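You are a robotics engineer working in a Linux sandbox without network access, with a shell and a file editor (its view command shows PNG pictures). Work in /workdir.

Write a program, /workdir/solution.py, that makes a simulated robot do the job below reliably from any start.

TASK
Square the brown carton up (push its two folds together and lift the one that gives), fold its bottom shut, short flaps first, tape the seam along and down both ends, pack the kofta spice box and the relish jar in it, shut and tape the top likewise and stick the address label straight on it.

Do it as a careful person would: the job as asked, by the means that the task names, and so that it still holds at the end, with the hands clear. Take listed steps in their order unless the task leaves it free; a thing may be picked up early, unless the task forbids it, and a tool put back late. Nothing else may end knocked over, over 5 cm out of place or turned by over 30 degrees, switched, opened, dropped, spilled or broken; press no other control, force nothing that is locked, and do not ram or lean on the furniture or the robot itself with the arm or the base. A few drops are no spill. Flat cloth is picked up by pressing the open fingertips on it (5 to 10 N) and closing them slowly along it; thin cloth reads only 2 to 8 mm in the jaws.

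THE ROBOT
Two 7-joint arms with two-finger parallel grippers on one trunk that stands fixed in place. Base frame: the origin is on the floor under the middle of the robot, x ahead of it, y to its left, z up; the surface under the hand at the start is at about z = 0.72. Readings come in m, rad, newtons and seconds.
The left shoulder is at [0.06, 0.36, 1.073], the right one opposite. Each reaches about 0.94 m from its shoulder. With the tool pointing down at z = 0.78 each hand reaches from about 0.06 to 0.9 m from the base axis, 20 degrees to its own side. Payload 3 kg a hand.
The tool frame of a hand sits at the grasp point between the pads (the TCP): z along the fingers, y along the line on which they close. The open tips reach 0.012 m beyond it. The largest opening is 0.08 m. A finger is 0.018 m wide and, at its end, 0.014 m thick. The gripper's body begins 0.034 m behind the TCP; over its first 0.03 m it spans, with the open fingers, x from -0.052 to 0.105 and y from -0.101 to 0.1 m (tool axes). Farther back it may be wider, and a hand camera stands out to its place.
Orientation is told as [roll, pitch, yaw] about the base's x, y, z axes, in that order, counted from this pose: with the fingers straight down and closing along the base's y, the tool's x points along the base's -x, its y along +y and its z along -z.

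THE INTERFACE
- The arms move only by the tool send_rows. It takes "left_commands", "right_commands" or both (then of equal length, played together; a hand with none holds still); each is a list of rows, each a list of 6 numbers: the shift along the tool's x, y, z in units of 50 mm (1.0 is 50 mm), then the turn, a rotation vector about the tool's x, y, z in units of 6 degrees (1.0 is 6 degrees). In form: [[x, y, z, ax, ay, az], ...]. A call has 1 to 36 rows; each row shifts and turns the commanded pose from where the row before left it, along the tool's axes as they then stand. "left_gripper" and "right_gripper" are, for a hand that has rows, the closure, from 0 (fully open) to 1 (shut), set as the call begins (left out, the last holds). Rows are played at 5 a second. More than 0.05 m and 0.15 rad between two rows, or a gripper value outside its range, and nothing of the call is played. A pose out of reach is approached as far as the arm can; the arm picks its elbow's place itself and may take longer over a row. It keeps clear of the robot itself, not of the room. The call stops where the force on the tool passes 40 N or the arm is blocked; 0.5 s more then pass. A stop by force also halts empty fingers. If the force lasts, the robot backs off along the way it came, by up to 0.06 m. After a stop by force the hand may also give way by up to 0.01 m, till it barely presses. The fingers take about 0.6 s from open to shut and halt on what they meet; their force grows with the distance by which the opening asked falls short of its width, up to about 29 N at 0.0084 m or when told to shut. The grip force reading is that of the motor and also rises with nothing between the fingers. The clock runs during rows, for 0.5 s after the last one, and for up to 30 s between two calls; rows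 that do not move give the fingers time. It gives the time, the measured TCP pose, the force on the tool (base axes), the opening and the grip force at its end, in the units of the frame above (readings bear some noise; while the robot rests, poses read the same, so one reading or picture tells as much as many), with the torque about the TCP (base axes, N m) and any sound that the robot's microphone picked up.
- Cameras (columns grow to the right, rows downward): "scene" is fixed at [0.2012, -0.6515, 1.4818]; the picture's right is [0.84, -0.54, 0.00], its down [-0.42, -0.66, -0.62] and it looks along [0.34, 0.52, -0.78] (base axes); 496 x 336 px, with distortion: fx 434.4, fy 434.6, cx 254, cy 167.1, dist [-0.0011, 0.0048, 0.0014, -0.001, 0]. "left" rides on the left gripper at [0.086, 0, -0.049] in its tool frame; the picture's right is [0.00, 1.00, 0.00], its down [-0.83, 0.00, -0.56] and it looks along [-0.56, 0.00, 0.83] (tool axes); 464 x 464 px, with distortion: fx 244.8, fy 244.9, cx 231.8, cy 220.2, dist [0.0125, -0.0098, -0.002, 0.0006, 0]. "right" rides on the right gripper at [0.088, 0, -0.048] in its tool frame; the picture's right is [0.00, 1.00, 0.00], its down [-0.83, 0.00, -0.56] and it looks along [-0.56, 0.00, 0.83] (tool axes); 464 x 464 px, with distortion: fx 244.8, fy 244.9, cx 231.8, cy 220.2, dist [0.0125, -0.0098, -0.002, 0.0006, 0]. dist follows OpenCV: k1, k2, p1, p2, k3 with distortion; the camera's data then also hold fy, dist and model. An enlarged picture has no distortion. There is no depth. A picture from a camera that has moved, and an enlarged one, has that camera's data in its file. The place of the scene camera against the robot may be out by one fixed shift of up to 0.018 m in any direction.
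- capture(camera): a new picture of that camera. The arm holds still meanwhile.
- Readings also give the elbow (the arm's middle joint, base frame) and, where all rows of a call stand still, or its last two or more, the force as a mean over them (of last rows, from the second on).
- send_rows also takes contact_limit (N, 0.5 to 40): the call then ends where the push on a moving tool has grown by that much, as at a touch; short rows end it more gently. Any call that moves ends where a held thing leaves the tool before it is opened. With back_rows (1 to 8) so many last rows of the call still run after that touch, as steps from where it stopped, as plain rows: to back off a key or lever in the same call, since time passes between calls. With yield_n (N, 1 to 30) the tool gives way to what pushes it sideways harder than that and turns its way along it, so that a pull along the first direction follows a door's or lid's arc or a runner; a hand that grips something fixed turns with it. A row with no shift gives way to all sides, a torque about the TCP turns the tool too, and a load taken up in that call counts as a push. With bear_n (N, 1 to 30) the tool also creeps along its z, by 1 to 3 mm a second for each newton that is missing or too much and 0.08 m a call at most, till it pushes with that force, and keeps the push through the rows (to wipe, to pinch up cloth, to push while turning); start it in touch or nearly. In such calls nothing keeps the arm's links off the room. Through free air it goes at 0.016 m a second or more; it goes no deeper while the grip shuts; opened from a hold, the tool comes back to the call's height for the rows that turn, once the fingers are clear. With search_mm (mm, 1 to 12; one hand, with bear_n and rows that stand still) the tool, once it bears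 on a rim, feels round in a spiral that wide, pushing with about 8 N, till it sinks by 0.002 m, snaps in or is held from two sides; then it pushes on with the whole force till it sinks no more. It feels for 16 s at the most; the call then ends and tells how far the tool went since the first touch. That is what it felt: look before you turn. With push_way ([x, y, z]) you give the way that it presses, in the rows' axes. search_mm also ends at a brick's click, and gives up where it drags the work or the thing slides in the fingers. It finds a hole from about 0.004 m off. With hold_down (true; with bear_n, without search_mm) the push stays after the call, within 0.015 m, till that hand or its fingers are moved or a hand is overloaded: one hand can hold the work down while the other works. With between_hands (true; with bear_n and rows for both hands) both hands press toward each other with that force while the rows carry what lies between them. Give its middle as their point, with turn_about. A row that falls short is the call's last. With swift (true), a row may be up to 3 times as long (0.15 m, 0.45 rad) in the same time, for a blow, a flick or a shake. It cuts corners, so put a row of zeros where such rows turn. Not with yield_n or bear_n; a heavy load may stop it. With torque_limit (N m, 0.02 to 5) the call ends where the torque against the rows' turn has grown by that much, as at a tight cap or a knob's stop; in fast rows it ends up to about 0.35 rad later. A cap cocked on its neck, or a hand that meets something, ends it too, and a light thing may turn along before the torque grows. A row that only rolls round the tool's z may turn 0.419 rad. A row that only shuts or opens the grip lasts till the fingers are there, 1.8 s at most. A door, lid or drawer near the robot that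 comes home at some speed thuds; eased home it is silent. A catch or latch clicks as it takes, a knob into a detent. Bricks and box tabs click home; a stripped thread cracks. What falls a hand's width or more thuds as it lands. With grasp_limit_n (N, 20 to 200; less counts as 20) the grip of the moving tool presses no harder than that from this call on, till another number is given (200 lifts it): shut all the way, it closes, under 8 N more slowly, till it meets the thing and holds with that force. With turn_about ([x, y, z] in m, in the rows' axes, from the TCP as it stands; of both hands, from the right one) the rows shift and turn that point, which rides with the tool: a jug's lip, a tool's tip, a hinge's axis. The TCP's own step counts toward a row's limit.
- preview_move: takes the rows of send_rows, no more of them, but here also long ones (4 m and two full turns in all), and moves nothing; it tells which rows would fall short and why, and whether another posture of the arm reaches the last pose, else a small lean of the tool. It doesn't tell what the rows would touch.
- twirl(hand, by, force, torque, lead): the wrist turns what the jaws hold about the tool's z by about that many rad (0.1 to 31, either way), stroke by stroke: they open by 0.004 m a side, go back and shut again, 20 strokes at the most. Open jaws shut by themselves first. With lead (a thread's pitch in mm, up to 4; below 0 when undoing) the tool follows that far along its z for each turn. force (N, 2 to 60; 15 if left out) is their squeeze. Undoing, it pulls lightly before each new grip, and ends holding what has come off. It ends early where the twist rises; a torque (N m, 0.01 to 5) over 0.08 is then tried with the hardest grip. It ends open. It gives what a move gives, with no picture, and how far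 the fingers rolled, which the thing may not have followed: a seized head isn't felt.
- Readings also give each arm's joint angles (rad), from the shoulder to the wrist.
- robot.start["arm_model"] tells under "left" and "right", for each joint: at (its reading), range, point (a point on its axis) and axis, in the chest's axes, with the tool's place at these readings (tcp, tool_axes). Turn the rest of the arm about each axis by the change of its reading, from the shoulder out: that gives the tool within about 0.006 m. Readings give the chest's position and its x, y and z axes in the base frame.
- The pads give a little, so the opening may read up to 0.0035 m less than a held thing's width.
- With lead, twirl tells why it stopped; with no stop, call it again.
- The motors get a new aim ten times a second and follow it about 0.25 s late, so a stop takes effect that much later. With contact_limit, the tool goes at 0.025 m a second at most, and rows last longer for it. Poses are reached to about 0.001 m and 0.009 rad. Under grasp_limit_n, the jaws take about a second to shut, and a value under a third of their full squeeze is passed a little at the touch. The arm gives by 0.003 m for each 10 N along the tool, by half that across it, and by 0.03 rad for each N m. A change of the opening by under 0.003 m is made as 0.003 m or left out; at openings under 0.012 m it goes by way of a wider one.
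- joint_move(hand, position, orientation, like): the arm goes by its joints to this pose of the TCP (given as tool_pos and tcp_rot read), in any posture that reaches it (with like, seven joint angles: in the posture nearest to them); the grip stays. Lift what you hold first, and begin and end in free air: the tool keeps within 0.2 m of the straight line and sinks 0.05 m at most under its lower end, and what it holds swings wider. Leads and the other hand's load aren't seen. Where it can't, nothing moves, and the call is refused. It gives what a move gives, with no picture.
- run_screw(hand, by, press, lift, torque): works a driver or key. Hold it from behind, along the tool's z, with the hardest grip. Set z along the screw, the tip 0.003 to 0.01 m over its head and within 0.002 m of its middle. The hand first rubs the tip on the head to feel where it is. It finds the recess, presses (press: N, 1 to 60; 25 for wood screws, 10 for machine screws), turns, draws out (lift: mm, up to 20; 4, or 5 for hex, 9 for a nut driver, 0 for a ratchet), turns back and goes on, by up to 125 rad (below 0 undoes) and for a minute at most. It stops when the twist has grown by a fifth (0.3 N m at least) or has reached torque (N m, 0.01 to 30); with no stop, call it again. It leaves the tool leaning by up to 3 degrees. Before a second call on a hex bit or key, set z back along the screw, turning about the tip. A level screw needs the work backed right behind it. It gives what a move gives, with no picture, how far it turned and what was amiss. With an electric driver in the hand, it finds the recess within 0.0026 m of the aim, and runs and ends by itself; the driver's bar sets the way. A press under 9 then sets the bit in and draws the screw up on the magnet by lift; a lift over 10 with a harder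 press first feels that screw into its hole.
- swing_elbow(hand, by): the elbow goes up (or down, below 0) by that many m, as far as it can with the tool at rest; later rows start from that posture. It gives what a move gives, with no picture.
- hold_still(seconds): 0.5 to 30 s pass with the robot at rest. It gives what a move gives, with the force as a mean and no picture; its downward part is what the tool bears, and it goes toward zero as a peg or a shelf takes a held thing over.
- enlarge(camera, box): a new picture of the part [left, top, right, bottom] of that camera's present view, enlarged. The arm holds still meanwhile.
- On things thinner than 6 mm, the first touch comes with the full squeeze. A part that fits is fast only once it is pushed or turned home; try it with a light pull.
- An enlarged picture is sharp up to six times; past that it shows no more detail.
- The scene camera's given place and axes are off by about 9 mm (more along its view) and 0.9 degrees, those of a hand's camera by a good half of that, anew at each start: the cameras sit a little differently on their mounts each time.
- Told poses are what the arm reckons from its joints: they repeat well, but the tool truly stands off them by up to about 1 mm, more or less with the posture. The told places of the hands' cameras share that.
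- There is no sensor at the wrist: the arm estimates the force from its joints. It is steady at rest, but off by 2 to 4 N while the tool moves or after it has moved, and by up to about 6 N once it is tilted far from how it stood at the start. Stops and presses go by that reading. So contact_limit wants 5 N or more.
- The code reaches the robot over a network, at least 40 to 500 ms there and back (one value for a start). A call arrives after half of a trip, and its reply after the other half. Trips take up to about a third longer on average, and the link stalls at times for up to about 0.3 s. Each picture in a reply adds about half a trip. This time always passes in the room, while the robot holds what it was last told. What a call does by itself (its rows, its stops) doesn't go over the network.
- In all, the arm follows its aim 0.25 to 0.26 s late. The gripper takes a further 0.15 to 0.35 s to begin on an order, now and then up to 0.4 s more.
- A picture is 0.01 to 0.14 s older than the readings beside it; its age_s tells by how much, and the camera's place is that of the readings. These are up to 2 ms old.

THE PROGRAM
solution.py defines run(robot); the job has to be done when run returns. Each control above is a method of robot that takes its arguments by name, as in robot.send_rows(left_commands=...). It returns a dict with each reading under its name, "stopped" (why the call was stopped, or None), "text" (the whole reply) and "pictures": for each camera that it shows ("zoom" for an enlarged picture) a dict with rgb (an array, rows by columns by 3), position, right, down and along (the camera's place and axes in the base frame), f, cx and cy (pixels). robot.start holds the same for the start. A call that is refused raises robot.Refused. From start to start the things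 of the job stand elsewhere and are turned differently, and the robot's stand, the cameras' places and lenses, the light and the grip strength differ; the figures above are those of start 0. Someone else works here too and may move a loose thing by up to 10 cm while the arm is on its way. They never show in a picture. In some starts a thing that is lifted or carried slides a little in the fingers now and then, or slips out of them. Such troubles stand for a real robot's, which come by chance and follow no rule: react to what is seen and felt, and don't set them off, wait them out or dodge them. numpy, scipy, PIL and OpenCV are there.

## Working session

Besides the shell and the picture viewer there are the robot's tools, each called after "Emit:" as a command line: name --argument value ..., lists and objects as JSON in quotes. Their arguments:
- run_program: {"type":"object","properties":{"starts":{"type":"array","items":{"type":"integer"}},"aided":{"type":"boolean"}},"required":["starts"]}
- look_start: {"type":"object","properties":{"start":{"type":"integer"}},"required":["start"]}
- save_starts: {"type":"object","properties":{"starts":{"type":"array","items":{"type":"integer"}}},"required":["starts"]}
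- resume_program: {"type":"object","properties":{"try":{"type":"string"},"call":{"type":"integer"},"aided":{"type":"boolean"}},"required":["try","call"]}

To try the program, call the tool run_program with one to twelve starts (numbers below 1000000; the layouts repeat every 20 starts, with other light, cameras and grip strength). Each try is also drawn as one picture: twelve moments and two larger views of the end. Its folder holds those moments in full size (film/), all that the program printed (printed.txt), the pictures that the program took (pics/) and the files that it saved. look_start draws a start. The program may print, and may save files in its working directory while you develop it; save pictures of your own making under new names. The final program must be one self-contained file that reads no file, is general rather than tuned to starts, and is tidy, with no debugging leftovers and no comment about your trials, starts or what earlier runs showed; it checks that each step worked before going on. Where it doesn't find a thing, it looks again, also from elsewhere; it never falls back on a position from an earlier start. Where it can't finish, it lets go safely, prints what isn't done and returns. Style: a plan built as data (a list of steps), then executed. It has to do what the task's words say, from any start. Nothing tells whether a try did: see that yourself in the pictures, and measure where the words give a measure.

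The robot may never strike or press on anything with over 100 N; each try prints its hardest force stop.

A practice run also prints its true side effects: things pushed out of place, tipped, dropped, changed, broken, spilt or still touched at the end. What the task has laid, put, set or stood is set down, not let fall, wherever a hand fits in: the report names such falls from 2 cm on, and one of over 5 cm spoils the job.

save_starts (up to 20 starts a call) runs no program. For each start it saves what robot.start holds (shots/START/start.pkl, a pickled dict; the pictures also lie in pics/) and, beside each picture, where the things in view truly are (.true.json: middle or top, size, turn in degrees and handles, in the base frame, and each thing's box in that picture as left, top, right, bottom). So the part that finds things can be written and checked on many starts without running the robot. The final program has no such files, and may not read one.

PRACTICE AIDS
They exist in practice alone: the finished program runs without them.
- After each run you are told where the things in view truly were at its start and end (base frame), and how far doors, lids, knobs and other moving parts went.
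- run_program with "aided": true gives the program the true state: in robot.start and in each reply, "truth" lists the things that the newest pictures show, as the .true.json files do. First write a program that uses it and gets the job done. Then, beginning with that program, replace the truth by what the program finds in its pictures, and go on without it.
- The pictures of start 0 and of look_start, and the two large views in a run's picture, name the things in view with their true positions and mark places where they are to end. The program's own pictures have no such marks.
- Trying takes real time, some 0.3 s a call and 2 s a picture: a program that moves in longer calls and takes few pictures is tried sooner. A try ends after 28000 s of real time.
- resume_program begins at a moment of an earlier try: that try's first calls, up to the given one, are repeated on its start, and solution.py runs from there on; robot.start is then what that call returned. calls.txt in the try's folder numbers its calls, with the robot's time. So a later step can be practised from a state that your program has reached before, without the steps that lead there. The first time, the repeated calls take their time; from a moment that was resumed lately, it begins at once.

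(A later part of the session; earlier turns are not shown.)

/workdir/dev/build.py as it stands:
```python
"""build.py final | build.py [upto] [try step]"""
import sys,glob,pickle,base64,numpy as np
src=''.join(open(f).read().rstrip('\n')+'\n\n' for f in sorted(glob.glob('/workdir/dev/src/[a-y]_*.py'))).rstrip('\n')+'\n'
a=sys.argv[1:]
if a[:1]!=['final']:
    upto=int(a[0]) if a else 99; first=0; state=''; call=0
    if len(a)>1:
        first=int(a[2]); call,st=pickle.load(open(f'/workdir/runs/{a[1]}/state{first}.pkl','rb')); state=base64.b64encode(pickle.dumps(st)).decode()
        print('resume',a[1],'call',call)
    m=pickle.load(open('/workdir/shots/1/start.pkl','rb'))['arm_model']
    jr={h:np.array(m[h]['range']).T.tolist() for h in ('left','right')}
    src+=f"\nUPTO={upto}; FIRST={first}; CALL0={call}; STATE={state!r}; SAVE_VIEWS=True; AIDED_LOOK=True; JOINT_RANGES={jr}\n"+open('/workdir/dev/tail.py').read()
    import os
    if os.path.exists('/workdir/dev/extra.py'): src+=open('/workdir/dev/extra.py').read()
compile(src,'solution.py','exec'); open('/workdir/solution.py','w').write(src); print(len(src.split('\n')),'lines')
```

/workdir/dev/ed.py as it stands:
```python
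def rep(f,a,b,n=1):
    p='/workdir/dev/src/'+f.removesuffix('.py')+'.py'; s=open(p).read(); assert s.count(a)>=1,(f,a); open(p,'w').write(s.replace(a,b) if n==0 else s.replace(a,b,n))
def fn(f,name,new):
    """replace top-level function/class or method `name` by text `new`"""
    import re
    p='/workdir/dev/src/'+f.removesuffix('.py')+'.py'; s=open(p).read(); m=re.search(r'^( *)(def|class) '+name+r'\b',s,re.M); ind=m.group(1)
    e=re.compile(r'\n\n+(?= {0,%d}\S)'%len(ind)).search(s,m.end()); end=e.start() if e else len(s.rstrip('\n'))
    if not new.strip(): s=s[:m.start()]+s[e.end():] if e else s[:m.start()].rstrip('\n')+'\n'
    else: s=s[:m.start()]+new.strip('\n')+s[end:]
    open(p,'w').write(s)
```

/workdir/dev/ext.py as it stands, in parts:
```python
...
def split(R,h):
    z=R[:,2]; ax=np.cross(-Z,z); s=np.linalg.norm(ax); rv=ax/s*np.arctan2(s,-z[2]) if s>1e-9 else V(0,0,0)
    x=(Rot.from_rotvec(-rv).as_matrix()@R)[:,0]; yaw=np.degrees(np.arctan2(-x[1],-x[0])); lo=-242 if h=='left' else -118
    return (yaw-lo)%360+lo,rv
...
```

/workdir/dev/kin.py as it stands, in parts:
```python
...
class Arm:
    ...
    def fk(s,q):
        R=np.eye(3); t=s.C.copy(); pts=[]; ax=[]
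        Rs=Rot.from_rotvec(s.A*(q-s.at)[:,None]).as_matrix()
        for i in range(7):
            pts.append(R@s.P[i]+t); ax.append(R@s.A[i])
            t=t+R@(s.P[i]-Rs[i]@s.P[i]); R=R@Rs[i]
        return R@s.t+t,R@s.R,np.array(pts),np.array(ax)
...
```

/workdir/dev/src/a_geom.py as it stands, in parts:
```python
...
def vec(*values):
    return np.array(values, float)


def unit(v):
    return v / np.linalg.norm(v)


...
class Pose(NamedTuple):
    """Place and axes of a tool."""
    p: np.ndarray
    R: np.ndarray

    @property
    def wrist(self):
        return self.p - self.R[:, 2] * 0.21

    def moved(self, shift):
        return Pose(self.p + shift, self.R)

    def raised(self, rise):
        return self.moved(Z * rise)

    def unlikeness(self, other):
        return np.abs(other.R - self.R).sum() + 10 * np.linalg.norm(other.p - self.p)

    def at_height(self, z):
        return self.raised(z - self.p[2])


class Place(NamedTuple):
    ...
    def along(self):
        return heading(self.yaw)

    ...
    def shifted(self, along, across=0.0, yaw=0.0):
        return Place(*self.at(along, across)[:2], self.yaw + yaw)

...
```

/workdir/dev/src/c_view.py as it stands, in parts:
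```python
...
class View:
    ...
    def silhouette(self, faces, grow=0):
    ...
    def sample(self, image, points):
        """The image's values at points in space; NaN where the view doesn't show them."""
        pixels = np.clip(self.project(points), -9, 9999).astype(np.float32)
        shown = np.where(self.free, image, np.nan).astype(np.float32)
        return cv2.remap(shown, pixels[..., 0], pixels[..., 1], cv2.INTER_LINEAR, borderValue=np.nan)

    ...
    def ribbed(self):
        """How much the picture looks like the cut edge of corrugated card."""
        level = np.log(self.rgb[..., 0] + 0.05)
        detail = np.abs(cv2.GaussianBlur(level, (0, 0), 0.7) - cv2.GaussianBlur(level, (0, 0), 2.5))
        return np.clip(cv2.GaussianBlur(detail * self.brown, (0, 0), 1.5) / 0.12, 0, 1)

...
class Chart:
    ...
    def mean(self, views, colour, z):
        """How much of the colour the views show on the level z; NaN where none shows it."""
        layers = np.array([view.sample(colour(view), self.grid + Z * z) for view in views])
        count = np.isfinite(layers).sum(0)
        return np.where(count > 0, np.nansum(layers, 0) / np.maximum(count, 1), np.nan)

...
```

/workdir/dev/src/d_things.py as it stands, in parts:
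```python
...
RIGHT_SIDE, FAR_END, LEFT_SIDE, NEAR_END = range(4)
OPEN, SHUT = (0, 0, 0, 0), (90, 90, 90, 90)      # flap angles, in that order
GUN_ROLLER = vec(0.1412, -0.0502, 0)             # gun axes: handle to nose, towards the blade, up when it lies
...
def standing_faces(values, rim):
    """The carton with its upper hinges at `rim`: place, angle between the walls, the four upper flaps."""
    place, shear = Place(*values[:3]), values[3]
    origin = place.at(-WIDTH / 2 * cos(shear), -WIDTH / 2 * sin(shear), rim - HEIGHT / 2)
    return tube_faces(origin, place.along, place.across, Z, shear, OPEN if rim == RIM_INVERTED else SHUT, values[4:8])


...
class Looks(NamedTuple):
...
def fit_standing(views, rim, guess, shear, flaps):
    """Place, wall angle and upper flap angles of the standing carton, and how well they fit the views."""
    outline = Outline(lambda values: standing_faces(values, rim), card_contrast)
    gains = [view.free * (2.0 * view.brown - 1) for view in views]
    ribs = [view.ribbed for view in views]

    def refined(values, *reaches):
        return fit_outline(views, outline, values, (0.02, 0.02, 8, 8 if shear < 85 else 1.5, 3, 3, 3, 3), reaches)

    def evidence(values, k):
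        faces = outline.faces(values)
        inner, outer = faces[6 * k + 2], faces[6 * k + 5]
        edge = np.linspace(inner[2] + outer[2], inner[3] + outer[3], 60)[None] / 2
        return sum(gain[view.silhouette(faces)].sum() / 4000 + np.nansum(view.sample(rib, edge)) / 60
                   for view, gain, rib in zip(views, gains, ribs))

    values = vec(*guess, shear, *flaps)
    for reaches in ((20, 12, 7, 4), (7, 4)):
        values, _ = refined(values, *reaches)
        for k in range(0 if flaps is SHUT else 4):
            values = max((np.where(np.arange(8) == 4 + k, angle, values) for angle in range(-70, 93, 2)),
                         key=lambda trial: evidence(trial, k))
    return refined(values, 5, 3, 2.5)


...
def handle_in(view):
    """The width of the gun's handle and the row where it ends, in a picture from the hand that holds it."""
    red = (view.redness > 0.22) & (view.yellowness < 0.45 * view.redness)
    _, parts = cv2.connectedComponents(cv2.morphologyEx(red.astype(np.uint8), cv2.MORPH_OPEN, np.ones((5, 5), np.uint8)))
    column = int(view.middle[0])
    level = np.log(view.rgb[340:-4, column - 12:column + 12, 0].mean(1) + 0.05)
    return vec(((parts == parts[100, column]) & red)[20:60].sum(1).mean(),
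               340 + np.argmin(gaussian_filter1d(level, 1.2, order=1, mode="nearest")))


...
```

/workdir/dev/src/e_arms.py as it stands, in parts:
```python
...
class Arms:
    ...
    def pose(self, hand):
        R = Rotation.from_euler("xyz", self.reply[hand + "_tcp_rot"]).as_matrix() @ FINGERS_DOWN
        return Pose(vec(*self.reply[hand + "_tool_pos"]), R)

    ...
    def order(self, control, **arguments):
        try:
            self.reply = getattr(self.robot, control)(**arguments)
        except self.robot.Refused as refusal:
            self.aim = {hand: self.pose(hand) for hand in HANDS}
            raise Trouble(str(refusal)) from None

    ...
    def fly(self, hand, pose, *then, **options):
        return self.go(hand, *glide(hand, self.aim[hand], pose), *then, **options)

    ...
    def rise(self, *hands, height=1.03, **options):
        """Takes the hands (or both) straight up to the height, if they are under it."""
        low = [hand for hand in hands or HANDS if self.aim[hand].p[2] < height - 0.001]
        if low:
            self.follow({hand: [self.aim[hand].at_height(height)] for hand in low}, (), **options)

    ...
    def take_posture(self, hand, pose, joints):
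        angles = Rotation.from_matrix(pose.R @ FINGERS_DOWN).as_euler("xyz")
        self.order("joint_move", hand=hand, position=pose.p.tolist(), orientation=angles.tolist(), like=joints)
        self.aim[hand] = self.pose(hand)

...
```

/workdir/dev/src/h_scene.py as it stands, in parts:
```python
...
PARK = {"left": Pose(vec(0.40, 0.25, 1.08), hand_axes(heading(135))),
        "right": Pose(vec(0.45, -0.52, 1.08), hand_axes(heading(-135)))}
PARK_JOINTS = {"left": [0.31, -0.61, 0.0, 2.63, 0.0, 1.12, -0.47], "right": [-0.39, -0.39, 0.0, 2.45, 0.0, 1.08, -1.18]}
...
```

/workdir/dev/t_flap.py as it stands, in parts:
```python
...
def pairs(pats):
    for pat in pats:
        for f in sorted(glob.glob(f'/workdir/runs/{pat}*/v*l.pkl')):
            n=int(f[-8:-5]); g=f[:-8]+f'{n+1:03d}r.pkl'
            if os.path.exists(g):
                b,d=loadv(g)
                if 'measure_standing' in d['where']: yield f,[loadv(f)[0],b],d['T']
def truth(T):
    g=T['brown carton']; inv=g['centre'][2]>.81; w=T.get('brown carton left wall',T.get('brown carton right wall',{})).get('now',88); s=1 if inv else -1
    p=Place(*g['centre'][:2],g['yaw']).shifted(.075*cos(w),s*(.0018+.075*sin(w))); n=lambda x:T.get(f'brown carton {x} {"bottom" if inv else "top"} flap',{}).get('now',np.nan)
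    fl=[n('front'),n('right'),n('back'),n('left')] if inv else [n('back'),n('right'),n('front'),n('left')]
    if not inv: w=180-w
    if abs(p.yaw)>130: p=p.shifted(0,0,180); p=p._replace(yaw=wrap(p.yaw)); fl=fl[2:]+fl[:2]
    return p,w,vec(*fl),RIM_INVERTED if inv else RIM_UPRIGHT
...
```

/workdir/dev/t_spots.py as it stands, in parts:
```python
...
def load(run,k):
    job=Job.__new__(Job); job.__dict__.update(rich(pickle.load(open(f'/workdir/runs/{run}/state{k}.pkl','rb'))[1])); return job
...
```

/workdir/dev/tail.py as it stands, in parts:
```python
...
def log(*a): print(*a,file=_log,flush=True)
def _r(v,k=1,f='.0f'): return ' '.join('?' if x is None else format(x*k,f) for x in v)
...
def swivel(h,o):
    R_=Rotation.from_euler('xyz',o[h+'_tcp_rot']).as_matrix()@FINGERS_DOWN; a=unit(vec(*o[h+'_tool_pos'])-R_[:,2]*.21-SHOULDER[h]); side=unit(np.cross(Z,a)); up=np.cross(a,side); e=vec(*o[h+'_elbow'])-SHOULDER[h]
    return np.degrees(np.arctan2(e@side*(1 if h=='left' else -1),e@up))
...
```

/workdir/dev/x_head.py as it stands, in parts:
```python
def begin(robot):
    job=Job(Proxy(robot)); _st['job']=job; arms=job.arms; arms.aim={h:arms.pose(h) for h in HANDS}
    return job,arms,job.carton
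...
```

View /tmp/m.png

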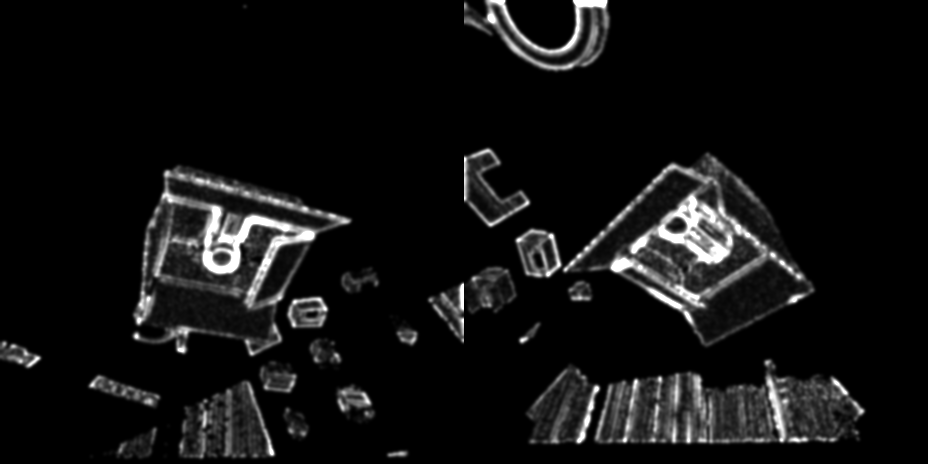

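```bash
cd /workdir/dev && cat > t_ev2.py <<'E'
from t_flap import *
import sys
acc={0:[],1:[]}
for f,views,T in list(pairs(['086','085','082']))[::2]:
    p,w,fl,rim=truth(T)
    if np.isnan(fl).any() or fl.min()>80: continue
    faces=standing_faces(vec(*p,w,*fl),rim)
    for k in range(4):
        inner, outer = faces[6 * k + 2], faces[6 * k + 5]
        a,b=(inner[2]+outer[2])/2,(inner[3]+outer[3])/2
        for v in views:
            best=None
            for off in np.arange(-.003,.0031,.001):
                e=(a+b)/2+unit(b-a)*np.arange(-.064,.064,.001)[:,None]+unit(outer[2]-inner[2])*off
                s=v.sample(np.log(v.rgb[...,0]+.05),e[None])[0]
                if np.isnan(s).any(): continue
                sp=np.abs(np.fft.rfft((s-s.mean())*np.hanning(len(s)),512))/len(s)*4
                if best is None or sp[24:].max()>best[24:].max(): best=sp
            if best is not None: acc[k%2].append((512/(24+best[24:].argmax()),best[24:].max()))
for k in acc:
    a=np.array(acc[k]); print(k,len(a),np.percentile(a[:,0],(5,25,50,75,95)),np.percentile(a[:,1],(5,25,50,75,95)))
E
python t_ev2.py
```

```text
0 256 [11.6364 17.0667 17.0667 17.0667 21.3333] [0.0091 0.0553 0.2055 0.301  0.3728]
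1 243 [16.5161 17.0667 17.0667 18.2857 21.3333] [0.0226 0.067  0.1562 0.2204 0.3257]
```

```bash
cd /workdir/dev && cat > t_ev3.py <<'E'
from t_flap import *
import sys
rng=np.random.default_rng(0); res=[]
A=np.arange(-70,93,2)
allp=list(pairs(['086','085','082','080','075','067']))
for f,views,T in allp:
    p,w,fl,rim=truth(T)
    if np.isnan(fl).any() or fl.min()>80: continue
    vals=vec(*p.shifted(*rng.normal(0,.001,2),rng.normal(0,.5)),w,*fl)
    gains=[v.free*(2.0*v.brown-1) for v in views]; ribs=[v.ribbed for v in views]; lev=[np.log(v.rgb[...,0]+.05) for v in views]
    for k in range(4):
        rows=[]
        for a in A:
            t=vals.copy(); t[4+k]=a; faces=standing_faces(t,rim); inner, outer = faces[6 * k + 2], faces[6 * k + 5]
            e0,e1=(inner[2]+outer[2])/2,(inner[3]+outer[3])/2
            edge=np.linspace(e0,e1,60)[None]; x=np.linspace(0,np.linalg.norm(e1-e0),60)
            row=[sum(g[v.silhouette(faces)].sum()/4000 for v,g in zip(views,gains)),sum(np.nansum(v.sample(r,edge))/60 for v,r in zip(views,ribs))]
            am=[]
            for v,l in zip(views,lev):
                s=v.sample(l,edge)[0]; s=np.nan_to_num(s-gaussian_filter1d(np.nan_to_num(s),2.5)) if False else np.nan_to_num(np.clip(np.gradient(s),-.15,.15))
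                am.append(abs((s*np.exp(2j*np.pi*x/.017)).mean())/ (x[1]/.0025))
            rows.append(row+am)
        res.append((f[14:17]+'/'+f.split('_start')[1],k,fl[k],np.array(rows)))
pickle.dump(res,open('/tmp/ev.pkl','wb')); print(len(res))
E
time python t_ev3.py; cat > t_ev4.py <<'E'
import pickle,numpy as np
res=pickle.load(open('/tmp/ev.pkl','rb')); A=np.arange(-70,93,2)
for name,fn in dict(old=lambda r:r[:,0]+r[:,1],amp5=lambda r:r[:,0]+5*(r[:,2]+r[:,3]),amp10=lambda r:r[:,0]+10*(r[:,2]+r[:,3]),amp20=lambda r:r[:,0]+20*(r[:,2]+r[:,3]),mix=lambda r:r[:,0]+10*(r[:,2]+r[:,3])+.5*r[:,1]).items():
    bad=[];mar=[]
    for f,k,t,r in res:
        if t>80: continue
        e=fn(r); near=np.abs(A-t)<=8; m=e[near].max()-e[~near].max(); mar.append(m)
        if m<0: bad.append(f'{f[:-5]} k{k} {t:.0f}->{A[e.argmax()]}')
    print(name,len(bad),len(mar),np.percentile(mar,(1,3,10,50)).round(2),bad[:14])
E
python t_ev4.py
```

```text
744
old 4 655 [0.   0.01 0.18 0.69] ['086/0/v245 k3 61->70', '080/22/v118 k0 53->70', '080/22/v168 k0 53->70', '080/22/v185 k0 53->70']
amp5 19 655 [-0.02  0.    0.19  0.43] ['086/0/v096 k3 60->72', '086/0/v245 k3 61->88', '086/11/v115 k3 61->74', '086/15/v280 k3 62->76', '086/16/v126 k3 59->30', '086/16/v279 k3 63->26', '086/16/v287 k3 63->88', '085/11/v276 k3 63->92', '085/15/v111 k3 61->76', '085/16/v111 k3 59->30', '085/7/v328 k3 67->84', '082/14/v112 k3 60->68', '080/22/v100 k3 62->72', '080/22/v343 k3 61->88']
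amp10 21 655 [-0.05 -0.    0.34  0.71] ['086/0/v096 k3 60->72', '086/0/v245 k3 61->88', '086/11/v115 k3 61->74', '086/15/v280 k3 62->76', '086/15/v288 k3 62->-2', '086/16/v126 k3 59->30', '086/16/v279 k3 63->26', '086/16/v287 k3 63->88', '085/11/v267 k3 63->8', '085/11/v276 k3 63->92', '085/15/v111 k3 61->76', '085/16/v111 k3 59->30', '085/7/v328 k3 67->84', '082/14/v112 k3 60->68']
amp20 21 655 [-0.1  -0.    0.65  1.25] ['086/0/v096 k3 60->72', '086/0/v245 k3 61->88', '086/11/v115 k3 61->74', '086/15/v280 k3 62->76', '086/15/v288 k3 62->-2', '086/16/v126 k3 59->0', '086/16/v279 k3 63->-2', '086/16/v287 k3 63->-4', '085/11/v267 k3 63->8', '085/11/v276 k3 63->92', '085/15/v111 k3 61->76', '085/16/v111 k3 59->2', '085/7/v328 k3 67->84', '082/14/v112 k3 60->68']
mix 8 655 [-0.    0.07  0.55  1.  ] ['086/0/v096 k3 60->72', '086/15/v280 k3 62->76', '086/16/v287 k3 63->76', '085/11/v276 k3 63->72', '085/15/v111 k3 61->76', '082/14/v112 k3 60->68', '080/23/v260 k3 66->74', '080/23/v268 k3 66->82']
real	5m4.513s
user	4m57.787s
sys	0m4.397s
```

```bash
cd /workdir/dev && cat > t_ev4.py <<'E'
import pickle,numpy as np
res=pickle.load(open('/tmp/ev.pkl','rb')); A=np.arange(-70,93,2)
V=dict(old=lambda r:r[:,0]+r[:,1])
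for a in (4,7,10):
    for b in (.7,1): V[f'{a},{b}']=lambda r,a=a,b=b:r[:,0]+a*(r[:,2]+r[:,3])+b*r[:,1]
for name,fn in V.items():
    m={'s0':[],'s60':[],'l0':[],'l50':[],'lsplay':[]}; er=[]
    for f,k,t,r in res:
        e=fn(r)
        if k%2:
            if abs(t)<10: m['s0'].append(e[np.abs(A-t)<9].max()-e[A>45].max())
            elif 50<t<70: m['s60'].append(e[A>50].max()-e[A<=50].max())
        else:
            if -22<t<10: m['l0'].append(e[np.abs(A-t)<9].max()-e[np.abs(A-t)>12].max())
            elif 30<t<70: m['l50'].append(e[A>25].max()-e[A<=25].max()); er.append(A[e.argmax()]-t)
            elif t<-40: m['lsplay'].append(e[A<-42].max()-e[A>=-42].max())
    print(name,' | '.join(f'{k} {len(v)} {np.sort(v)[:3].round(2)}' for k,v in m.items()),np.sort(np.abs(er))[-4:].round())
E
python t_ev4.py
```

```text
old s0 161 [0.1  0.13 0.17] | s60 126 [0.1  0.14 0.23] | l0 156 [0.48 0.53 0.55] | l50 78 [1.3  1.31 1.43] | lsplay 128 [0.22 0.3  0.31] [ 4. 17. 17. 17.]
4,0.7 s0 161 [0.42 0.42 0.43] | s60 126 [0.1  0.12 0.2 ] | l0 156 [0.5  0.52 0.6 ] | l50 78 [1.23 1.26 1.38] | lsplay 128 [0.3  0.42 0.43] [2. 2. 3. 3.]
4,1 s0 161 [0.41 0.41 0.42] | s60 126 [0.14 0.15 0.27] | l0 156 [0.6  0.6  0.72] | l50 78 [1.47 1.48 1.65] | lsplay 128 [0.3  0.43 0.46] [3. 3. 3. 3.]
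7,0.7 s0 161 [0.59 0.71 0.73] | s60 126 [0.12 0.16 0.23] | l0 156 [0.55 0.6  0.68] | l50 78 [1.37 1.41 1.47] | lsplay 128 [0.35 0.51 0.54] [2. 3. 3. 3.]
7,1 s0 161 [0.57 0.7  0.71] | s60 126 [0.15 0.19 0.3 ] | l0 156 [0.64 0.68 0.8 ] | l50 78 [1.6  1.62 1.82] | lsplay 128 [0.36 0.52 0.57] [2. 2. 3. 3.]
10,0.7 s0 161 [0.75 0.95 0.97] | s60 126 [0.14 0.21 0.27] | l0 156 [0.63 0.68 0.75] | l50 78 [1.51 1.56 1.57] | lsplay 128 [0.41 0.59 0.6 ] [3. 3. 3. 3.]
10,1 s0 161 [0.73 0.95 0.99] | s60 126 [0.17 0.23 0.33] | l0 156 [0.7  0.76 0.88] | l50 78 [1.75 1.76 1.92] | lsplay 128 [0.41 0.62 0.65] [2. 3. 3. 3.]
```

```bash
cd /workdir/dev && python - <<'E'
from ed import *
rep('src/d_things.py','''        edge = np.linspace(inner[2] + outer[2], inner[3] + outer[3], 60)[None] / 2
        return sum(gain[view.silhouette(faces)].sum() / 4000 + np.nansum(view.sample(rib, edge)) / 60
                   for view, gain, rib in zip(views, gains, ribs))''','''        along = np.arange(0, np.linalg.norm(inner[3] - inner[2]), 0.0025)
        edge = ((inner[2] + outer[2]) / 2 + unit(inner[3] - inner[2]) * along[:, None])[None]
        total = 0.0
        for view, gain, rib, level in zip(views, gains, ribs, levels):
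            slopes = np.nan_to_num(np.clip(np.gradient(view.sample(level, edge)[0]), -0.15, 0.15))
            flutes = abs((slopes * np.exp(2j * np.pi * along / FLUTE_PITCH)).mean())
            total += gain[view.silhouette(faces)].sum() / 4000 + np.nan_to_num(view.sample(rib, edge)).mean() + 10 * flutes
        return total''')
rep('src/d_things.py','''    ribs = [view.ribbed for view in views]
''','''    ribs, levels = [view.ribbed for view in views], [view.level for view in views]
''')
rep('src/d_things.py','''    def evidence(values, k):
''','''    def evidence(values, k):
        """How well the carton fills the brown in the views, and how much flap k's edge looks like a cut through the flutes."""
''')
rep('src/d_things.py','''    level = np.log(view.rgb[340:-4, column - 12:column + 12, 0].mean(1) + 0.05)
''','''    level = view.level[340:-4, column - 12:column + 12].mean(1)
''')
rep('src/d_things.py','''OPEN, SHUT = ''','''FLUTE_PITCH = 0.017
OPEN, SHUT = ''')
rep('src/c_view.py','''    @property
    def ribbed(self):''','''    @property
    def level(self):
        return np.log(self.rgb[..., 0] + 0.05)

    @property
    def ribbed(self):''')
rep('src/c_view.py','''        level = np.log(self.rgb[..., 0] + 0.05)
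        detail = np.abs(cv2.GaussianBlur(level, (0, 0), 0.7) - cv2.GaussianBlur(level, (0, 0), 2.5))''','''        detail = np.abs(cv2.GaussianBlur(self.level, (0, 0), 0.7) - cv2.GaussianBlur(self.level, (0, 0), 2.5))''')
E
cat src/a_geom.py | sed -n 1,70p; cat x_head.py mkx.sh; python t_flap.py 086_start2 | cut -c1-170
```

```text
"""Erect a flat carton, tape its bottom, pack it, tape its top and label it, with two arms.

The hand cameras find everything; the job is the list PLAN at the end of this file.
Lengths are in metres, angles in degrees, all in the base frame.
"""
from collections import Counter
from contextlib import suppress
from functools import lru_cache, partial
from itertools import product
from typing import Callable, NamedTuple

import cv2
import numpy as np
from scipy.ndimage import gaussian_filter1d, map_coordinates
from scipy.optimize import least_squares
from scipy.spatial.transform import Rotation

# ---------------------------------------------------------------- dimensions

TABLE = 0.72
LENGTH, WIDTH, HEIGHT, FLAP, CARD = 0.22, 0.15, 0.101, 0.076, 0.0035   # carton, inside
SIDE, END = WIDTH / 2 + CARD, LENGTH / 2 + CARD          # outer faces, from the middle
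SIDE_HINGE, END_HINGE = SIDE - CARD / 2, END - CARD / 2
SHORT_DROP = 0.004                                       # short flaps hinge lower than long ones
RIM_INVERTED = TABLE + FLAP + HEIGHT                     # upper hinges when it stands on its flaps
RIM_UPRIGHT = TABLE + HEIGHT + 0.0015
LID = RIM_UPRIGHT + CARD / 2
FLOOR = 0.0045                                           # the long flaps, between the short ones
JAR_RADIUS, JAR_HEIGHT = 0.026, 0.064
BOX_SIZE = np.array([0.085, 0.045, 0.040])
THICKNESS = {"jar": 2 * JAR_RADIUS, "box": BOX_SIZE[1], "gun": 0.0225}     # between the jaws
OPENING = {"jar": 0.072, "box": 0.063, "gun": 0.056, "carton": 0.032}
LABEL_LENGTH, LABEL_WIDTH, LABEL_Z = 0.114, 0.076, TABLE + 0.075
LABEL_ACROSS = 0.034                                     # its place on the lid, as on the leaflet
TIP = 0.012                                              # fingertips beyond the TCP
SHOULDER = {"left": np.array([0.06, 0.36, 1.073]), "right": np.array([0.06, -0.36, 1.073])}
HANDS = ("left", "right")


class Trouble(Exception):
    """Something did not go as planned."""


def require(condition, complaint):
    if not condition:
        raise Trouble(complaint)


# ---------------------------------------------------------------- geometry

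X, Y, Z = np.eye(3)
FINGERS_DOWN = np.diag([-1.0, 1.0, -1.0])


def vec(*values):
    return np.array(values, float)


def unit(v):
    return v / np.linalg.norm(v)


def sin(angle):
    return np.sin(np.radians(angle))


def cos(angle):
    return np.cos(np.radians(angle))


def begin(robot):
    job=Job(Proxy(robot)); _st['job']=job; arms=job.arms; arms.aim={h:arms.pose(h) for h in HANDS}
    return job,arms,job.carton
def show(arms,t=''):
    r=arms.reply; _print(t,'F',_r(arms.force('right'),1,'.1f'),'T',_r(r['right_torque'],1,'.2f'),f"w{arms.width('right')*1000:.1f} g{r['right_finger_force']:.1f}",arms.heard,tcarton()); arms.heard=''
#!/bin/bash
# mkx.sh file run step
cat x_head.py $1 > extra.py; python build.py 99 $2 $3; rm extra.py
086/072 true [ 0 0 -9 0] | :-1.2,-1.2,0.5 w-0 [-0 1 -9 0] 0.69 | :-1.3,-1.2,0.5 w-0 [-0 1 -9 1] 0.68 2.6s
086/083 true [ -1 61 -13 62] | :-0.1,-0.1,-0.4 w-0 [ -2 64 -12 64] 0.72 | :-0.2,-3.5,0.7 w-1 [ 3 64 -15 64] 0.62 3.3s
086/096 true [-13 59 -2 61] | :-0.5,0.4,0.2 w-1 [-13 58 -3 65] 0.66 | :-0.5,0.4,0.2 w-1 [-13 58 -3 65] 0.65 4.2s
086/115 true [52 88 43 89] | :0.6,1.3,-0.1 w0 [55 88 49 34] 0.70 | :0.6,0.9,0.1 w0 [55 88 49 33] 0.71 4.3s
086/177 true [ 1 -0 0 0] | :-1.3,1.1,0.4 w-0 [ 2 -0 1 2] 0.78 | :-1.2,1.1,0.4 w-0 [ 2 -0 1 2] 0.78 4.1s
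086/186 true [-50 -0 -50  0] | :-0.3,0.5,0.0 w-0 [-51  1 -50  1] 0.72 | :-0.2,0.5,0.0 w-0 [-51  1 -50  1] 0.72 2.4s
086/206 true [-50 -0 -50  0] | :-0.6,0.2,0.1 w-0 [-50  0 -50  1] 0.73 | :-0.5,0.2,0.1 w-0 [-50  0 -50  1] 0.73 2.4s
086/225 true [-50 -0 -50  0] | :-0.7,0.2,0.1 w-0 [-51  0 -50  1] 0.75 | :-0.8,0.2,0.1 w-0 [-51  0 -50  1] 0.75 2.5s
086/235 true [-50 62 -50  0] | :-2.1,0.7,-0.3 w-1 [-50 60 -50 92] 0.71 | :-2.1,0.7,-0.3 w-1 [-50 60 -50 92] 0.69 2.3s
086/243 true [-18 62 -8  0] | :-1.8,1.2,-0.4 w-1 [-18 64 -8  1] 0.81 | :-1.8,1.3,-0.4 w-1 [-18 64 -8  1] 0.81 3.0s
086/261 true [50 89 39 0] | :-1.7,-0.1,-0.2 w-0 [50 84 38 1] 0.86 | :-1.7,-0.2,-0.2 w-0 [50 83 38 1] 0.86 3.0s
086/310 true [ 90 90 90 -25] | :-0.9,0.5,0.2 w-0 [ 51 47 84 -23] 0.77 | :-0.9,0.5,0.2 w-0 [ 51 47 84 -23] 0.76 2.3s
086/360 true [ 90 90 90 -27] | :-2.0,0.2,-0.3 w-1 [ 85 47 84 -25] 0.81 | :-2.0,0.1,-0.3 w-1 [ 85 47 84 -25] 0.81 2.4s
086/408 true [ 90 90 90 -28] | :-1.1,0.2,0.4 w-0 [ 85 47 84 -26] 0.81 | :-1.2,0.2,0.3 w-0 [ 85 47 84 -26] 0.82 2.3s
086/458 true [ 90 90 90 -28] | :-0.9,1.0,0.4 w-1 [ 85 47 85 -26] 0.84 | :-0.9,1.0,0.4 w-1 [ 85 47 85 -26] 0.84 2.2sTraceback (most recent call last):
  File "<stdin>", line 2, in <module>
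  File "/workdir/dev/ed.py", line 2, in rep
    p='/workdir/dev/src/'+f.removesuffix('.py')+'.py'; s=open(p).read(); assert s.count(a)>=1,(f,a); open(p,'w').write(s.replace(a,b) if n==0 else s.replace(a,b,n))
                                                         ~~~~^^^
FileNotFoundError: [Errno 2] No such file or directory: '/workdir/dev/src/src/d_things.py'
```

```bash
cd /workdir/dev && python - <<'E'
from ed import *
rep('d_things','''        edge = np.linspace(inner[2] + outer[2], inner[3] + outer[3], 60)[None] / 2
        return sum(gain[view.silhouette(faces)].sum() / 4000 + np.nansum(view.sample(rib, edge)) / 60
                   for view, gain, rib in zip(views, gains, ribs))''','''        along = np.arange(0, np.linalg.norm(inner[3] - inner[2]), 0.0025)
        edge = ((inner[2] + outer[2]) / 2 + unit(inner[3] - inner[2]) * along[:, None])[None]
        total = 0.0
        for view, gain, rib, level in zip(views, gains, ribs, levels):
            slopes = np.nan_to_num(np.clip(np.gradient(view.sample(level, edge)[0]), -0.15, 0.15))
            flutes = abs((slopes * np.exp(2j * np.pi * along / FLUTE_PITCH)).mean())
            total += gain[view.silhouette(faces)].sum() / 4000 + np.nan_to_num(view.sample(rib, edge)).mean() + 10 * flutes
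        return total''')
rep('d_things','''    ribs = [view.ribbed for view in views]
''','''    ribs, levels = [view.ribbed for view in views], [view.level for view in views]
''')
rep('d_things','''    def evidence(values, k):
''','''    def evidence(values, k):
        """How well the carton fills the brown in the views, and how much flap k's edge looks like a cut through the flutes."""
''')
rep('d_things','''    level = np.log(view.rgb[340:-4, column - 12:column + 12, 0].mean(1) + 0.05)
''','''    level = view.level[340:-4, column - 12:column + 12].mean(1)
''')
rep('a_geom','''SHORT_DROP = 0.004 ''','''FLUTE_PITCH = 0.017
SHORT_DROP = 0.004 ''')
rep('c_view','''    @property
    def ribbed(self):''','''    @property
    def level(self):
        return np.log(self.rgb[..., 0] + 0.05)

    @property
    def ribbed(self):''')
rep('c_view','''        level = np.log(self.rgb[..., 0] + 0.05)
        detail = np.abs(cv2.GaussianBlur(level, (0, 0), 0.7) - cv2.GaussianBlur(level, (0, 0), 2.5))''','''        detail = np.abs(cv2.GaussianBlur(self.level, (0, 0), 0.7) - cv2.GaussianBlur(self.level, (0, 0), 2.5))''')
E
python t_flap.py 086_start2 | cut -c1-170
cat > x1.py <<'E'
def run(robot):
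    job,arms,carton=begin(robot)
    def st(t): _print(t,_r(arms.reply['left_joint angles'],1,'.2f'),f"e{swivel('left',arms.reply):.0f}",_r(arms.pose('left').p,1000))
    st('start')
    arms.rise(); st('risen')
    try: arms.order('swing_elbow',hand='left',by=0.2); st('swung')
    except Trouble as t: _print(t)
    arms.fly('left',PARK['left']); st('park')
    try: arms.order('swing_elbow',hand='left',by=0.2); st('swung')
    except Trouble as t: _print(t)
    try: arms.take_posture('left',PARK['left'],PARK_JOINTS['left']); st('posture')
    except Trouble as t: _print(t)
E
./mkx.sh x1.py 086_start0 20; grep -n "found no way" -r /workdir/runs/086_start0/log.txt /workdir/runs/086_start0/printed.txt | cut -c1-400
```

```text
086/072 true [ 0 0 -9 0] | :-1.5,-1.0,0.5 w-0 [-0 0 -9 1] 0.65 | :-1.4,-1.1,0.5 w-0 [-0 0 -9 1] 0.67 5.0s
086/083 true [ -1 61 -13 62] | :-0.1,-0.1,-0.4 w0 [ -2 62 -12 62] 0.74 | :-0.2,-3.8,0.8 w-1 [ 3 62 -15 62] 0.62 5.1s
086/096 true [-13 59 -2 61] | :-0.3,0.4,0.2 w-0 [-13 60 -3 61] 0.66 | :-0.3,0.4,0.2 w-0 [-13 60 -3 61] 0.66 5.3s
086/115 true [52 88 43 89] | :0.6,1.3,-0.1 w0 [55 90 49 34] 0.71 | :0.6,1.2,-0.2 w0 [55 90 49 35] 0.70 5.0s
086/177 true [ 1 -0 0 0] | :-1.0,1.0,0.4 w-0 [2 0 1 1] 0.79 | :-1.0,1.0,0.4 w-0 [2 0 1 1] 0.79 3.4s
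086/186 true [-50 -0 -50  0] | :-0.3,0.5,0.0 w-0 [-51  1 -50  1] 0.72 | :-0.3,0.5,0.0 w-0 [-51  1 -50  1] 0.72 3.0s
086/206 true [-50 -0 -50  0] | :-0.5,0.2,0.1 w-0 [-50  0 -50  1] 0.73 | :-0.5,0.2,0.1 w-0 [-50  0 -50  1] 0.73 3.0s
086/225 true [-50 -0 -50  0] | :-0.7,0.2,0.1 w-0 [-51  0 -50  1] 0.75 | :-0.8,0.2,0.1 w-0 [-51  0 -50  1] 0.75 2.9s
086/235 true [-50 62 -50  0] | :-2.0,0.7,-0.3 w-1 [-50 62 -50  1] 0.76 | :-2.0,0.7,-0.3 w-1 [-50 62 -50  1] 0.76 2.9s
086/243 true [-18 62 -8  0] | :-1.8,1.2,-0.4 w-1 [-18 62 -8  1] 0.82 | :-1.8,1.2,-0.4 w-1 [-18 62 -8  1] 0.81 3.1s
086/261 true [50 89 39 0] | :-1.8,-0.1,-0.2 w-1 [50 82 38 1] 0.86 | :-1.6,-0.2,-0.2 w-1 [50 82 38 1] 0.86 2.9s
086/310 true [ 90 90 90 -25] | :-0.9,0.4,0.2 w-0 [ 51 47 83 -23] 0.75 | :-0.9,0.5,0.2 w-0 [ 51 47 84 -23] 0.76 3.2s
086/360 true [ 90 90 90 -27] | :-2.0,0.2,-0.3 w-0 [ 52 47 82 -25] 0.75 | :-2.0,0.2,-0.3 w-0 [ 87 47 84 -25] 0.81 3.1s
086/408 true [ 90 90 90 -28] | :-1.1,0.2,0.3 w-0 [ 49 47 83 -26] 0.76 | :-1.0,0.2,0.3 w-0 [ 50 47 83 -26] 0.77 3.0s
086/458 true [ 90 90 90 -28] | :-0.9,1.0,0.4 w-1 [ 56 47 85 -26] 0.78 | :-1.0,1.1,0.4 w-1 [ 56 47 85 -26] 0.78 3.1s
resume 086_start0 call 325
2064 lines
/workdir/runs/086_start0/printed.txt:1:Trouble on trying to lay the label on the lid: it found no way there; nothing moved
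/workdir/runs/086_start0/printed.txt:2:Stopped, as it found no way there; nothing moved. Not done: lay the label on the lid; press the label on
```

Emit:
resume_program --try "086_start0" --call 325 --aided true

```text
start 0: the program ran to its end; ended at 742 s after 5 calls; force stops 0; side effects: kit label is still touched; picture: runs/089_start0/film.png
truly, at the start (base frame, m): brown carton middle [0.537, -0.161, 0.722], turned -117.0 degrees; kofta spice box middle [0.514, 0.195, 0.74], turned -170.0 degrees; brown carton inside top [0.497, -0.141, 0.798], turned -117.0 degrees; relish jar middle [0.473, 0.052, 0.752], turned 155.0 degrees; address label middle [0.633, 0.122, 0.795], turned -118.0 degrees; brown carton back wall middle [0.469, -0.295, 0.731], turned to 178.0 degrees (shut 90.0, open 0.0); brown carton back bottom flap middle [0.389, -0.254, 0.731], turned to 0.0 degrees (shut 90.0, open 0.0); brown carton front bottom flap middle [0.458, -0.121, 0.722], turned to 0.0 degrees (shut 90.0, open 0.0); brown carton left wall middle [0.553, -0.13, 0.728], turned to 2.0 degrees (shut 90.0, open 0.0); brown carton left bottom flap middle [0.477, -0.091, 0.728], turned to 0.0 degrees (shut 90.0, open 0.0); brown carton right wall middle [0.452, -0.326, 0.724], turned to 2.0 degrees (shut 90.0, open 0.0); brown carton right bottom flap middle [0.377, -0.287, 0.724], turned to -0.0 degrees (shut 90.0, open 0.0); brown carton back top flap middle [0.548, -0.335, 0.731], turned to 0.0 degrees (shut 90.0, open 0.0); brown carton front top flap middle [0.616, -0.202, 0.722], turned to 0.0 degrees (shut 90.0, open 0.0); brown carton left top flap middle [0.628, -0.169, 0.728], turned to 0.0 degrees (shut 90.0, open 0.0); brown carton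 right top flap middle [0.528, -0.365, 0.724], turned to -0.0 degrees (shut 90.0, open 0.0)
truly, at the end (base frame, m): brown carton middle [0.49, -0.117, 0.772], turned 19.0 degrees; kofta spice box middle [0.507, -0.16, 0.743], turned -71.0 degrees; brown carton inside top [0.516, -0.189, 0.728], turned 19.0 degrees; relish jar middle [0.531, -0.231, 0.755], turned 84.0 degrees; address label middle [0.401, 0.249, 1.023], turned -45.0 degrees; red tape gun middle [0.566, -0.646, 0.749], turned 37.0 degrees; brown carton back top flap middle [0.532, -0.224, 0.823], turned to 90.3 degrees (shut 90.0, open 0.0); brown carton left top flap middle [0.448, -0.212, 0.819], turned to 90.0 degrees (shut 90.0, open 0.0); brown carton back wall middle [0.545, -0.26, 0.772], turned to 91.7 degrees (shut 90.0, open 0.0); brown carton left wall middle [0.412, -0.226, 0.772], turned to 88.3 degrees (shut 90.0, open 0.0); label feeder middle [0.656, 0.11, 0.757], turned -118.0 degrees
truly, parts that move: brown carton back wall turns from 90 (shut) to 0 (open) degrees: 178 at the start, 45 to 178 on the way, 91.7 at the end; brown carton back bottom flap turns from 90 (shut) to 0 (open) degrees: 0 at the start, -14.5 to 90.3 on the way, 90 at the end; brown carton front bottom flap turns from 90 (shut) to 0 (open) degrees: 0 at the start, -2.4 to 90.2 on the way, 90 at the end; brown carton left wall turns from 90 (shut) to 0 (open) degrees: 2 at the start, 2 to 135 on the way, 88.3 at the end; brown carton left bottom flap turns from 90 (shut) to 0 (open) degrees: 0 at the start, 0 to 112.2 on the way, 89.7 at the end; brown carton right wall turns from 90 (shut) to 0 (open) degrees: 2 at the start, 2 to 135 on the way, 88.3 at the end; brown carton right bottom flap turns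 from 90 (shut) to 0 (open) degrees: -0 at the start, -0 to 115.1 on the way, 89.7 at the end; brown carton back top flap turns from 90 (shut) to 0 (open) degrees: 0 at the start, -98.5 to 90.5 on the way, 90.3 at the end
start 1.99 0.99 -1.46 2.55 2.40 0.76 -3.23 e-58 543 168 922
risen 2.20 0.89 -1.78 2.56 2.02 0.69 -3.02 e-51 542 168 1030
swung 2.57 0.24 -2.06 2.44 2.13 0.13 -3.54 e-14 543 167 1030
park 2.39 0.99 -2.27 2.57 0.71 1.40 -1.10 e-48 401 250 1080
swung 2.84 0.71 -2.59 2.61 0.38 1.19 -0.80 e-23 400 250 1080
it found no way there; nothing moved
```

```bash
cd /workdir/dev && cat kin.py | head -60; grep -n "JOINT_RANGES" -r src build.py | head
```

```text
from base import *
import pickle
_s=pickle.load(open('/workdir/shots/1/start.pkl','rb'))
class Arm:
    def __init__(s,h,start=_s):
        m=start['arm_model'][h]; s.at=V(*m['at']); s.lo,s.hi=np.array(m['range']).T
        s.P=np.array(m['point']); s.A=np.array([unit(a) for a in m['axis']]); s.t=V(*m['tcp']); s.R=np.array(m['tool_axes'])
        s.C=V(*start['chest position']); s.q0=V(*start[h+'_joint angles'])
        s.R=s.R.T if np.abs(s.R.T-rpy_to_R(start[h+'_tcp_rot'])).sum()<np.abs(s.R-rpy_to_R(start[h+'_tcp_rot'])).sum() else s.R
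    def fk(s,q):
        R=np.eye(3); t=s.C.copy(); pts=[]; ax=[]
        Rs=Rot.from_rotvec(s.A*(q-s.at)[:,None]).as_matrix()
        for i in range(7):
            pts.append(R@s.P[i]+t); ax.append(R@s.A[i])
            t=t+R@(s.P[i]-Rs[i]@s.P[i]); R=R@Rs[i]
        return R@s.t+t,R@s.R,np.array(pts),np.array(ax)
    def ik(s,q,p,R,n=30,null=0.05):
        q=q.copy()
        for it in range(n):
            pc,Rc,pts,ax=s.fk(q)
            e=np.r_[p-pc,0.3*Rot.from_matrix(R@Rc.T).as_rotvec()]
            J=np.vstack([np.cross(ax,pc-pts).T,0.3*ax.T])
            m=np.minimum(q-s.lo,s.hi-q); w=np.clip(m/0.3,0.02,1)
            Jw=J*w; dq=w*(Jw.T@np.linalg.solve(Jw@Jw.T+1e-4*np.eye(6),e))
            if it<n-6:
                g=1/np.maximum(q-s.lo,0.05)**2-1/np.maximum(s.hi-q,0.05)**2
                v=np.linalg.svd(J)[2][-1]; dq+=v*np.clip(null*(v@g),-0.02,0.02)
            dq*=min(1,0.2/max(np.abs(dq).max(),1e-9))
            q=np.clip(q+dq,s.lo,s.hi)
        pc,Rc,pts,ax=s.fk(q)
        return q,np.linalg.norm(p-pc),np.degrees(np.linalg.norm(Rot.from_matrix(R@Rc.T).as_rotvec()))
    def follow(s,q,way,step=0.04,turn=8,show=False,n=10):
        p,R=s.fk(q)[:2]; worst=(9,None); err=0
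        for k,(p1,R1) in enumerate(way):
            rv=Rot.from_matrix(R.T@R1).as_rotvec(); m=max(1,int(np.ceil(max(np.linalg.norm(p1-p)/step,np.degrees(np.linalg.norm(rv))/turn))))
            for i in range(1,m+1):
                q,e1,e2=s.ik(q,p+(p1-p)*i/m,R@Rot.from_rotvec(rv*i/m).as_matrix(),n)
                mg=np.minimum(q-s.lo,s.hi-q); err=max(err,e1+e2*0.002)
                if mg.min()<worst[0]: worst=(round(mg.min(),2),int(mg.argmin())+1,k)
            p,R=p1,R1
            if show: pts=s.fk(q)[2]; print(k,q.round(2),'err',round(e1,4),round(e2,1),'elbow',pts[3].round(2),'wrist',pts[4].round(2))
        return q,worst,round(err,4)
if __name__=='__main__':
    L,Rr=Arm('left'),Arm('right')
    print(L.fk(V(-0.583, 1.08, 1.372, 1.625, -0.024, 1.218, -0.62))[:3]); print(Rr.fk(V(-0.372, 0.49, 0.105, 1.552, 0.552, 1.946, -1.534))[:3])
    c=V(0.554,-0.316,0.7985); a=-Y; Rc=np.column_stack([a,np.cross(Z,a),Z]); dn=(-0.012,0.04); U=(-1,1); al=43
    for arm,sd in ((L,-1),(Rr,1)):
        print(arm.follow(arm.q0,[squeeze_pose(c+Z*z,Rc,sd,dn,U,al,-0.02) for z in (0.12,0.1,0.05,0)]+[squeeze_pose(V(0.55,-0.2,0.89),rot(a,-t)@Rc,sd,dn,U,al,0) for t in (0,30,60,90)],show=True))
build.py:12:    src+=f"\nUPTO={upto}; FIRST={first}; CALL0={call}; STATE={state!r}; SAVE_VIEWS=True; AIDED_LOOK=True; JOINT_RANGES={jr}\n"+open('/workdir/dev/tail.py').read()
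```

```bash
cd /workdir/dev && cat > k20.py <<'E'
from kin import *
L=Arm('left')
goal=V(0.31,-0.61,0,2.63,0,1.12,-0.47)
for q in (V(1.99,0.99,-1.46,2.55,2.40,0.76,-3.23),V(2.20,0.89,-1.78,2.56,2.02,0.69,-3.02),V(2.39,0.99,-2.27,2.57,0.71,1.40,-1.10),V(2.84,0.71,-2.59,2.61,0.38,1.19,-0.80)):
    print(np.array([L.fk(q+(goal-q)*t)[0] for t in np.linspace(0,1,7)]).T.round(2))
E
python k20.py; grep -h -B1 "take_posture" /workdir/runs/08[56]*/log.txt | grep -v "^--" | cut -c1-150 | head -40
```

```text
[[0.55 0.49 0.42 0.38 0.38 0.39 0.4 ]
 [0.17 0.18 0.15 0.12 0.13 0.17 0.25]
 [0.93 0.82 0.8  0.85 0.93 1.   1.08]]
[[0.54 0.5  0.44 0.4  0.39 0.39 0.4 ]
 [0.17 0.2  0.18 0.15 0.15 0.18 0.25]
 [1.03 0.89 0.84 0.86 0.93 1.   1.08]]
[[0.4  0.39 0.34 0.32 0.34 0.37 0.4 ]
 [0.25 0.31 0.31 0.28 0.24 0.23 0.25]
 [1.08 0.95 0.88 0.86 0.9  0.98 1.08]]
[[0.4  0.39 0.36 0.34 0.35 0.38 0.4 ]
 [0.25 0.28 0.29 0.26 0.23 0.23 0.25]
 [1.08 0.97 0.89 0.87 0.92 0.99 1.08]]
19 39s untwist:1084 |L 400 251 1080 F -0 -2 -3 w80.0 e-7 |R 450 -520 1080 F 1 1 -2 w80.0 e11 | = 
20 41s take_posture:788<untwist:1087 |R 450 -520 1080 F -1 -0 -1 w80.0 e-0 | = 
81 154s untwist:1084 |L 400 249 1080 F 1 -2 -1 w80.0 e-7 |R 451 -520 1080 F -1 1 -1 w80.0 e-12 | = 
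82 156s take_posture:788<untwist:1087 |R 450 -520 1080 F 0 0 -1 w80.0 e-0 | = 
95 187s untwist:1084 |L 399 250 1081 F 1 -1 -0 w79.6 e46 tw2.3 |R 450 -520 1079 F 0 0 -2 w80.0 e-1 | = 
96 193s take_posture:788<untwist:1087 |L 400 250 1080 F -0 -2 0 w79.6 e-0 | = 
178 383s untwist:1084 |L 398 249 1080 F -0 -1 -0 w79.6 e-22 |R 452 -519 1081 F -2 2 -1 w80.0 e-0 | = 
179 385s take_posture:788<untwist:1087 |L 400 250 1080 F -2 -2 -0 w79.6 e-0 | = 
227 496s untwist:1084 |L 396 249 1078 F -0 -2 -2 w80.0 e-6 |R 448 -521 1079 F -2 2 -1 w80.0 e12 | = 
228 498s take_posture:788<untwist:1087 |R 450 -520 1080 F -1 1 2 w80.0 e-0 | = 
339 763s untwist:1084 |L 397 248 1079 F 2 -1 -0 w79.6 e-25 |R 452 -516 1080 F -1 0 -0 w80.0 e1 | = 
340 764s take_posture:788<untwist:1087 |L 400 250 1080 F -1 -2 -1 w79.6 e-0 | = 
91 174s untwist:1084 |L 400 250 1079 F -0 -0 -1 w80.0 e-26 |R 450 -520 1079 F -1 1 -0 w80.0 e4 | = 
92 176s take_posture:788<untwist:1087 |L 400 250 1080 F -1 1 0 w80.0 e-0 | = 
200 426s untwist:1084 |L 399 249 1079 F -0 -1 1 w79.8 e-8 |R 450 -520 1079 F 2 1 -1 w80.0 e12 | = 
201 428s take_posture:788<untwist:1087 |R 450 -520 1080 F -1 0 -1 w80.0 e-0 | = 
91 201s untwist:1084 |L 399 249 1080 F 1 -1 -2 w79.9 e50 tw2.3 |R 450 -520 1080 F -1 1 1 w79.9 e1 | = 
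92 206s take_posture:788<untwist:1087 |L 400 250 1079 F 0 -2 -2 w79.9 e-0 | = 
87 187s untwist:1084 |L 400 250 1080 F 0 -1 -1 w62.8 e0 |R 451 -520 1080 F -1 -0 1 w80.0 e15 | = 
88 189s take_posture:788<untwist:1087 |R 450 -520 1080 F 0 -0 1 w80.0 e-0 | = 
255 599s untwist:1084<take_stock:1800 |L 427 -69 1030 F -2 -2 1 w47.6 e9 j5:0.01 tw1.8 |R 545 -384 1033 F 2 -2 4 w48.0 e-8 | = left hand out of reach,
256 604s take_posture:788<untwist:1087 |L 400 250 1081 F 1 0 -2 w47.6 e-0 | = 
261 617s untwist:1084 |L 399 250 1078 F 0 -0 -0 w79.6 e-1 |R 451 -520 1080 F -1 0 1 w80.0 e15 | = 
262 619s take_posture:788<untwist:1087 |R 450 -520 1080 F 0 0 0 w80.0 e-0 | = 
76 161s park:1095 |L 398 249 1078 F 1 -1 -2 w79.7 e-22 |R 450 -521 1078 F 1 -2 -2 w80.0 e8 | = 
77 163s take_posture:797<park:1098 |L 400 250 1080 F 1 1 -0 w79.7 e-0 | = 
161 359s park:1095 |L 399 249 1079 F 1 -0 0 w80.0 e-19 |R 451 -520 1081 F 1 -1 0 w80.0 e10 | = 
162 361s take_posture:797<park:1098 |L 400 250 1080 F 0 1 1 w80.0 e-0 | = 
207 464s park:1095 |L 398 248 1080 F -0 1 -0 w79.7 e6 |R 450 -520 1080 F -1 -3 -1 w80.0 e19 | = 
208 466s take_posture:797<park:1098 |R 450 -520 1080 F 0 -2 1 w80.0 e-0 | = 
19 39s park:1095 |L 400 251 1080 F 1 -2 -2 w80.0 e-7 |R 450 -520 1080 F 1 0 -1 w80.0 e11 | = 
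20 41s take_posture:797<park:1098 |R 450 -519 1080 F 1 0 -2 w80.0 e-0 | = 
81 153s park:1095 |L 400 250 1080 F -1 -2 -1 w80.0 e-6 |R 451 -520 1080 F -1 1 -1 w80.0 e-13 | = 
82 154s take_posture:797<park:1098 |R 450 -520 1080 F 1 0 1 w80.0 e-0 | = 
95 185s park:1095 |L 398 250 1077 F 1 -0 -1 w79.6 e47 tw2.3 |R 450 -519 1079 F 1 -1 -1 w80.0 e-0 | = 
96 191s take_posture:797<park:1098 |L 400 250 1080 F -1 -1 0 w79.6 e-0 | = 
181 380s park:1095 |L 400 251 1080 F -0 -0 -1 w79.6 e-20 |R 449 -520 1081 F 0 1 -1 w80.0 e-0 | = 
182 382s take_posture:797<park:1098 |L 400 250 1080 F -1 -1 -0 w79.6 e-0 | = 
51 92s park:1095 |L 399 249 1079 F -1 0 2 w62.6 e-31 |R 450 -520 1079 F -1 3 1 w80.0 e4 | = 
52 94s take_posture:797<park:1098 |L 400 250 1080 F -0 1 0 w62.6 e-0 | = 
```

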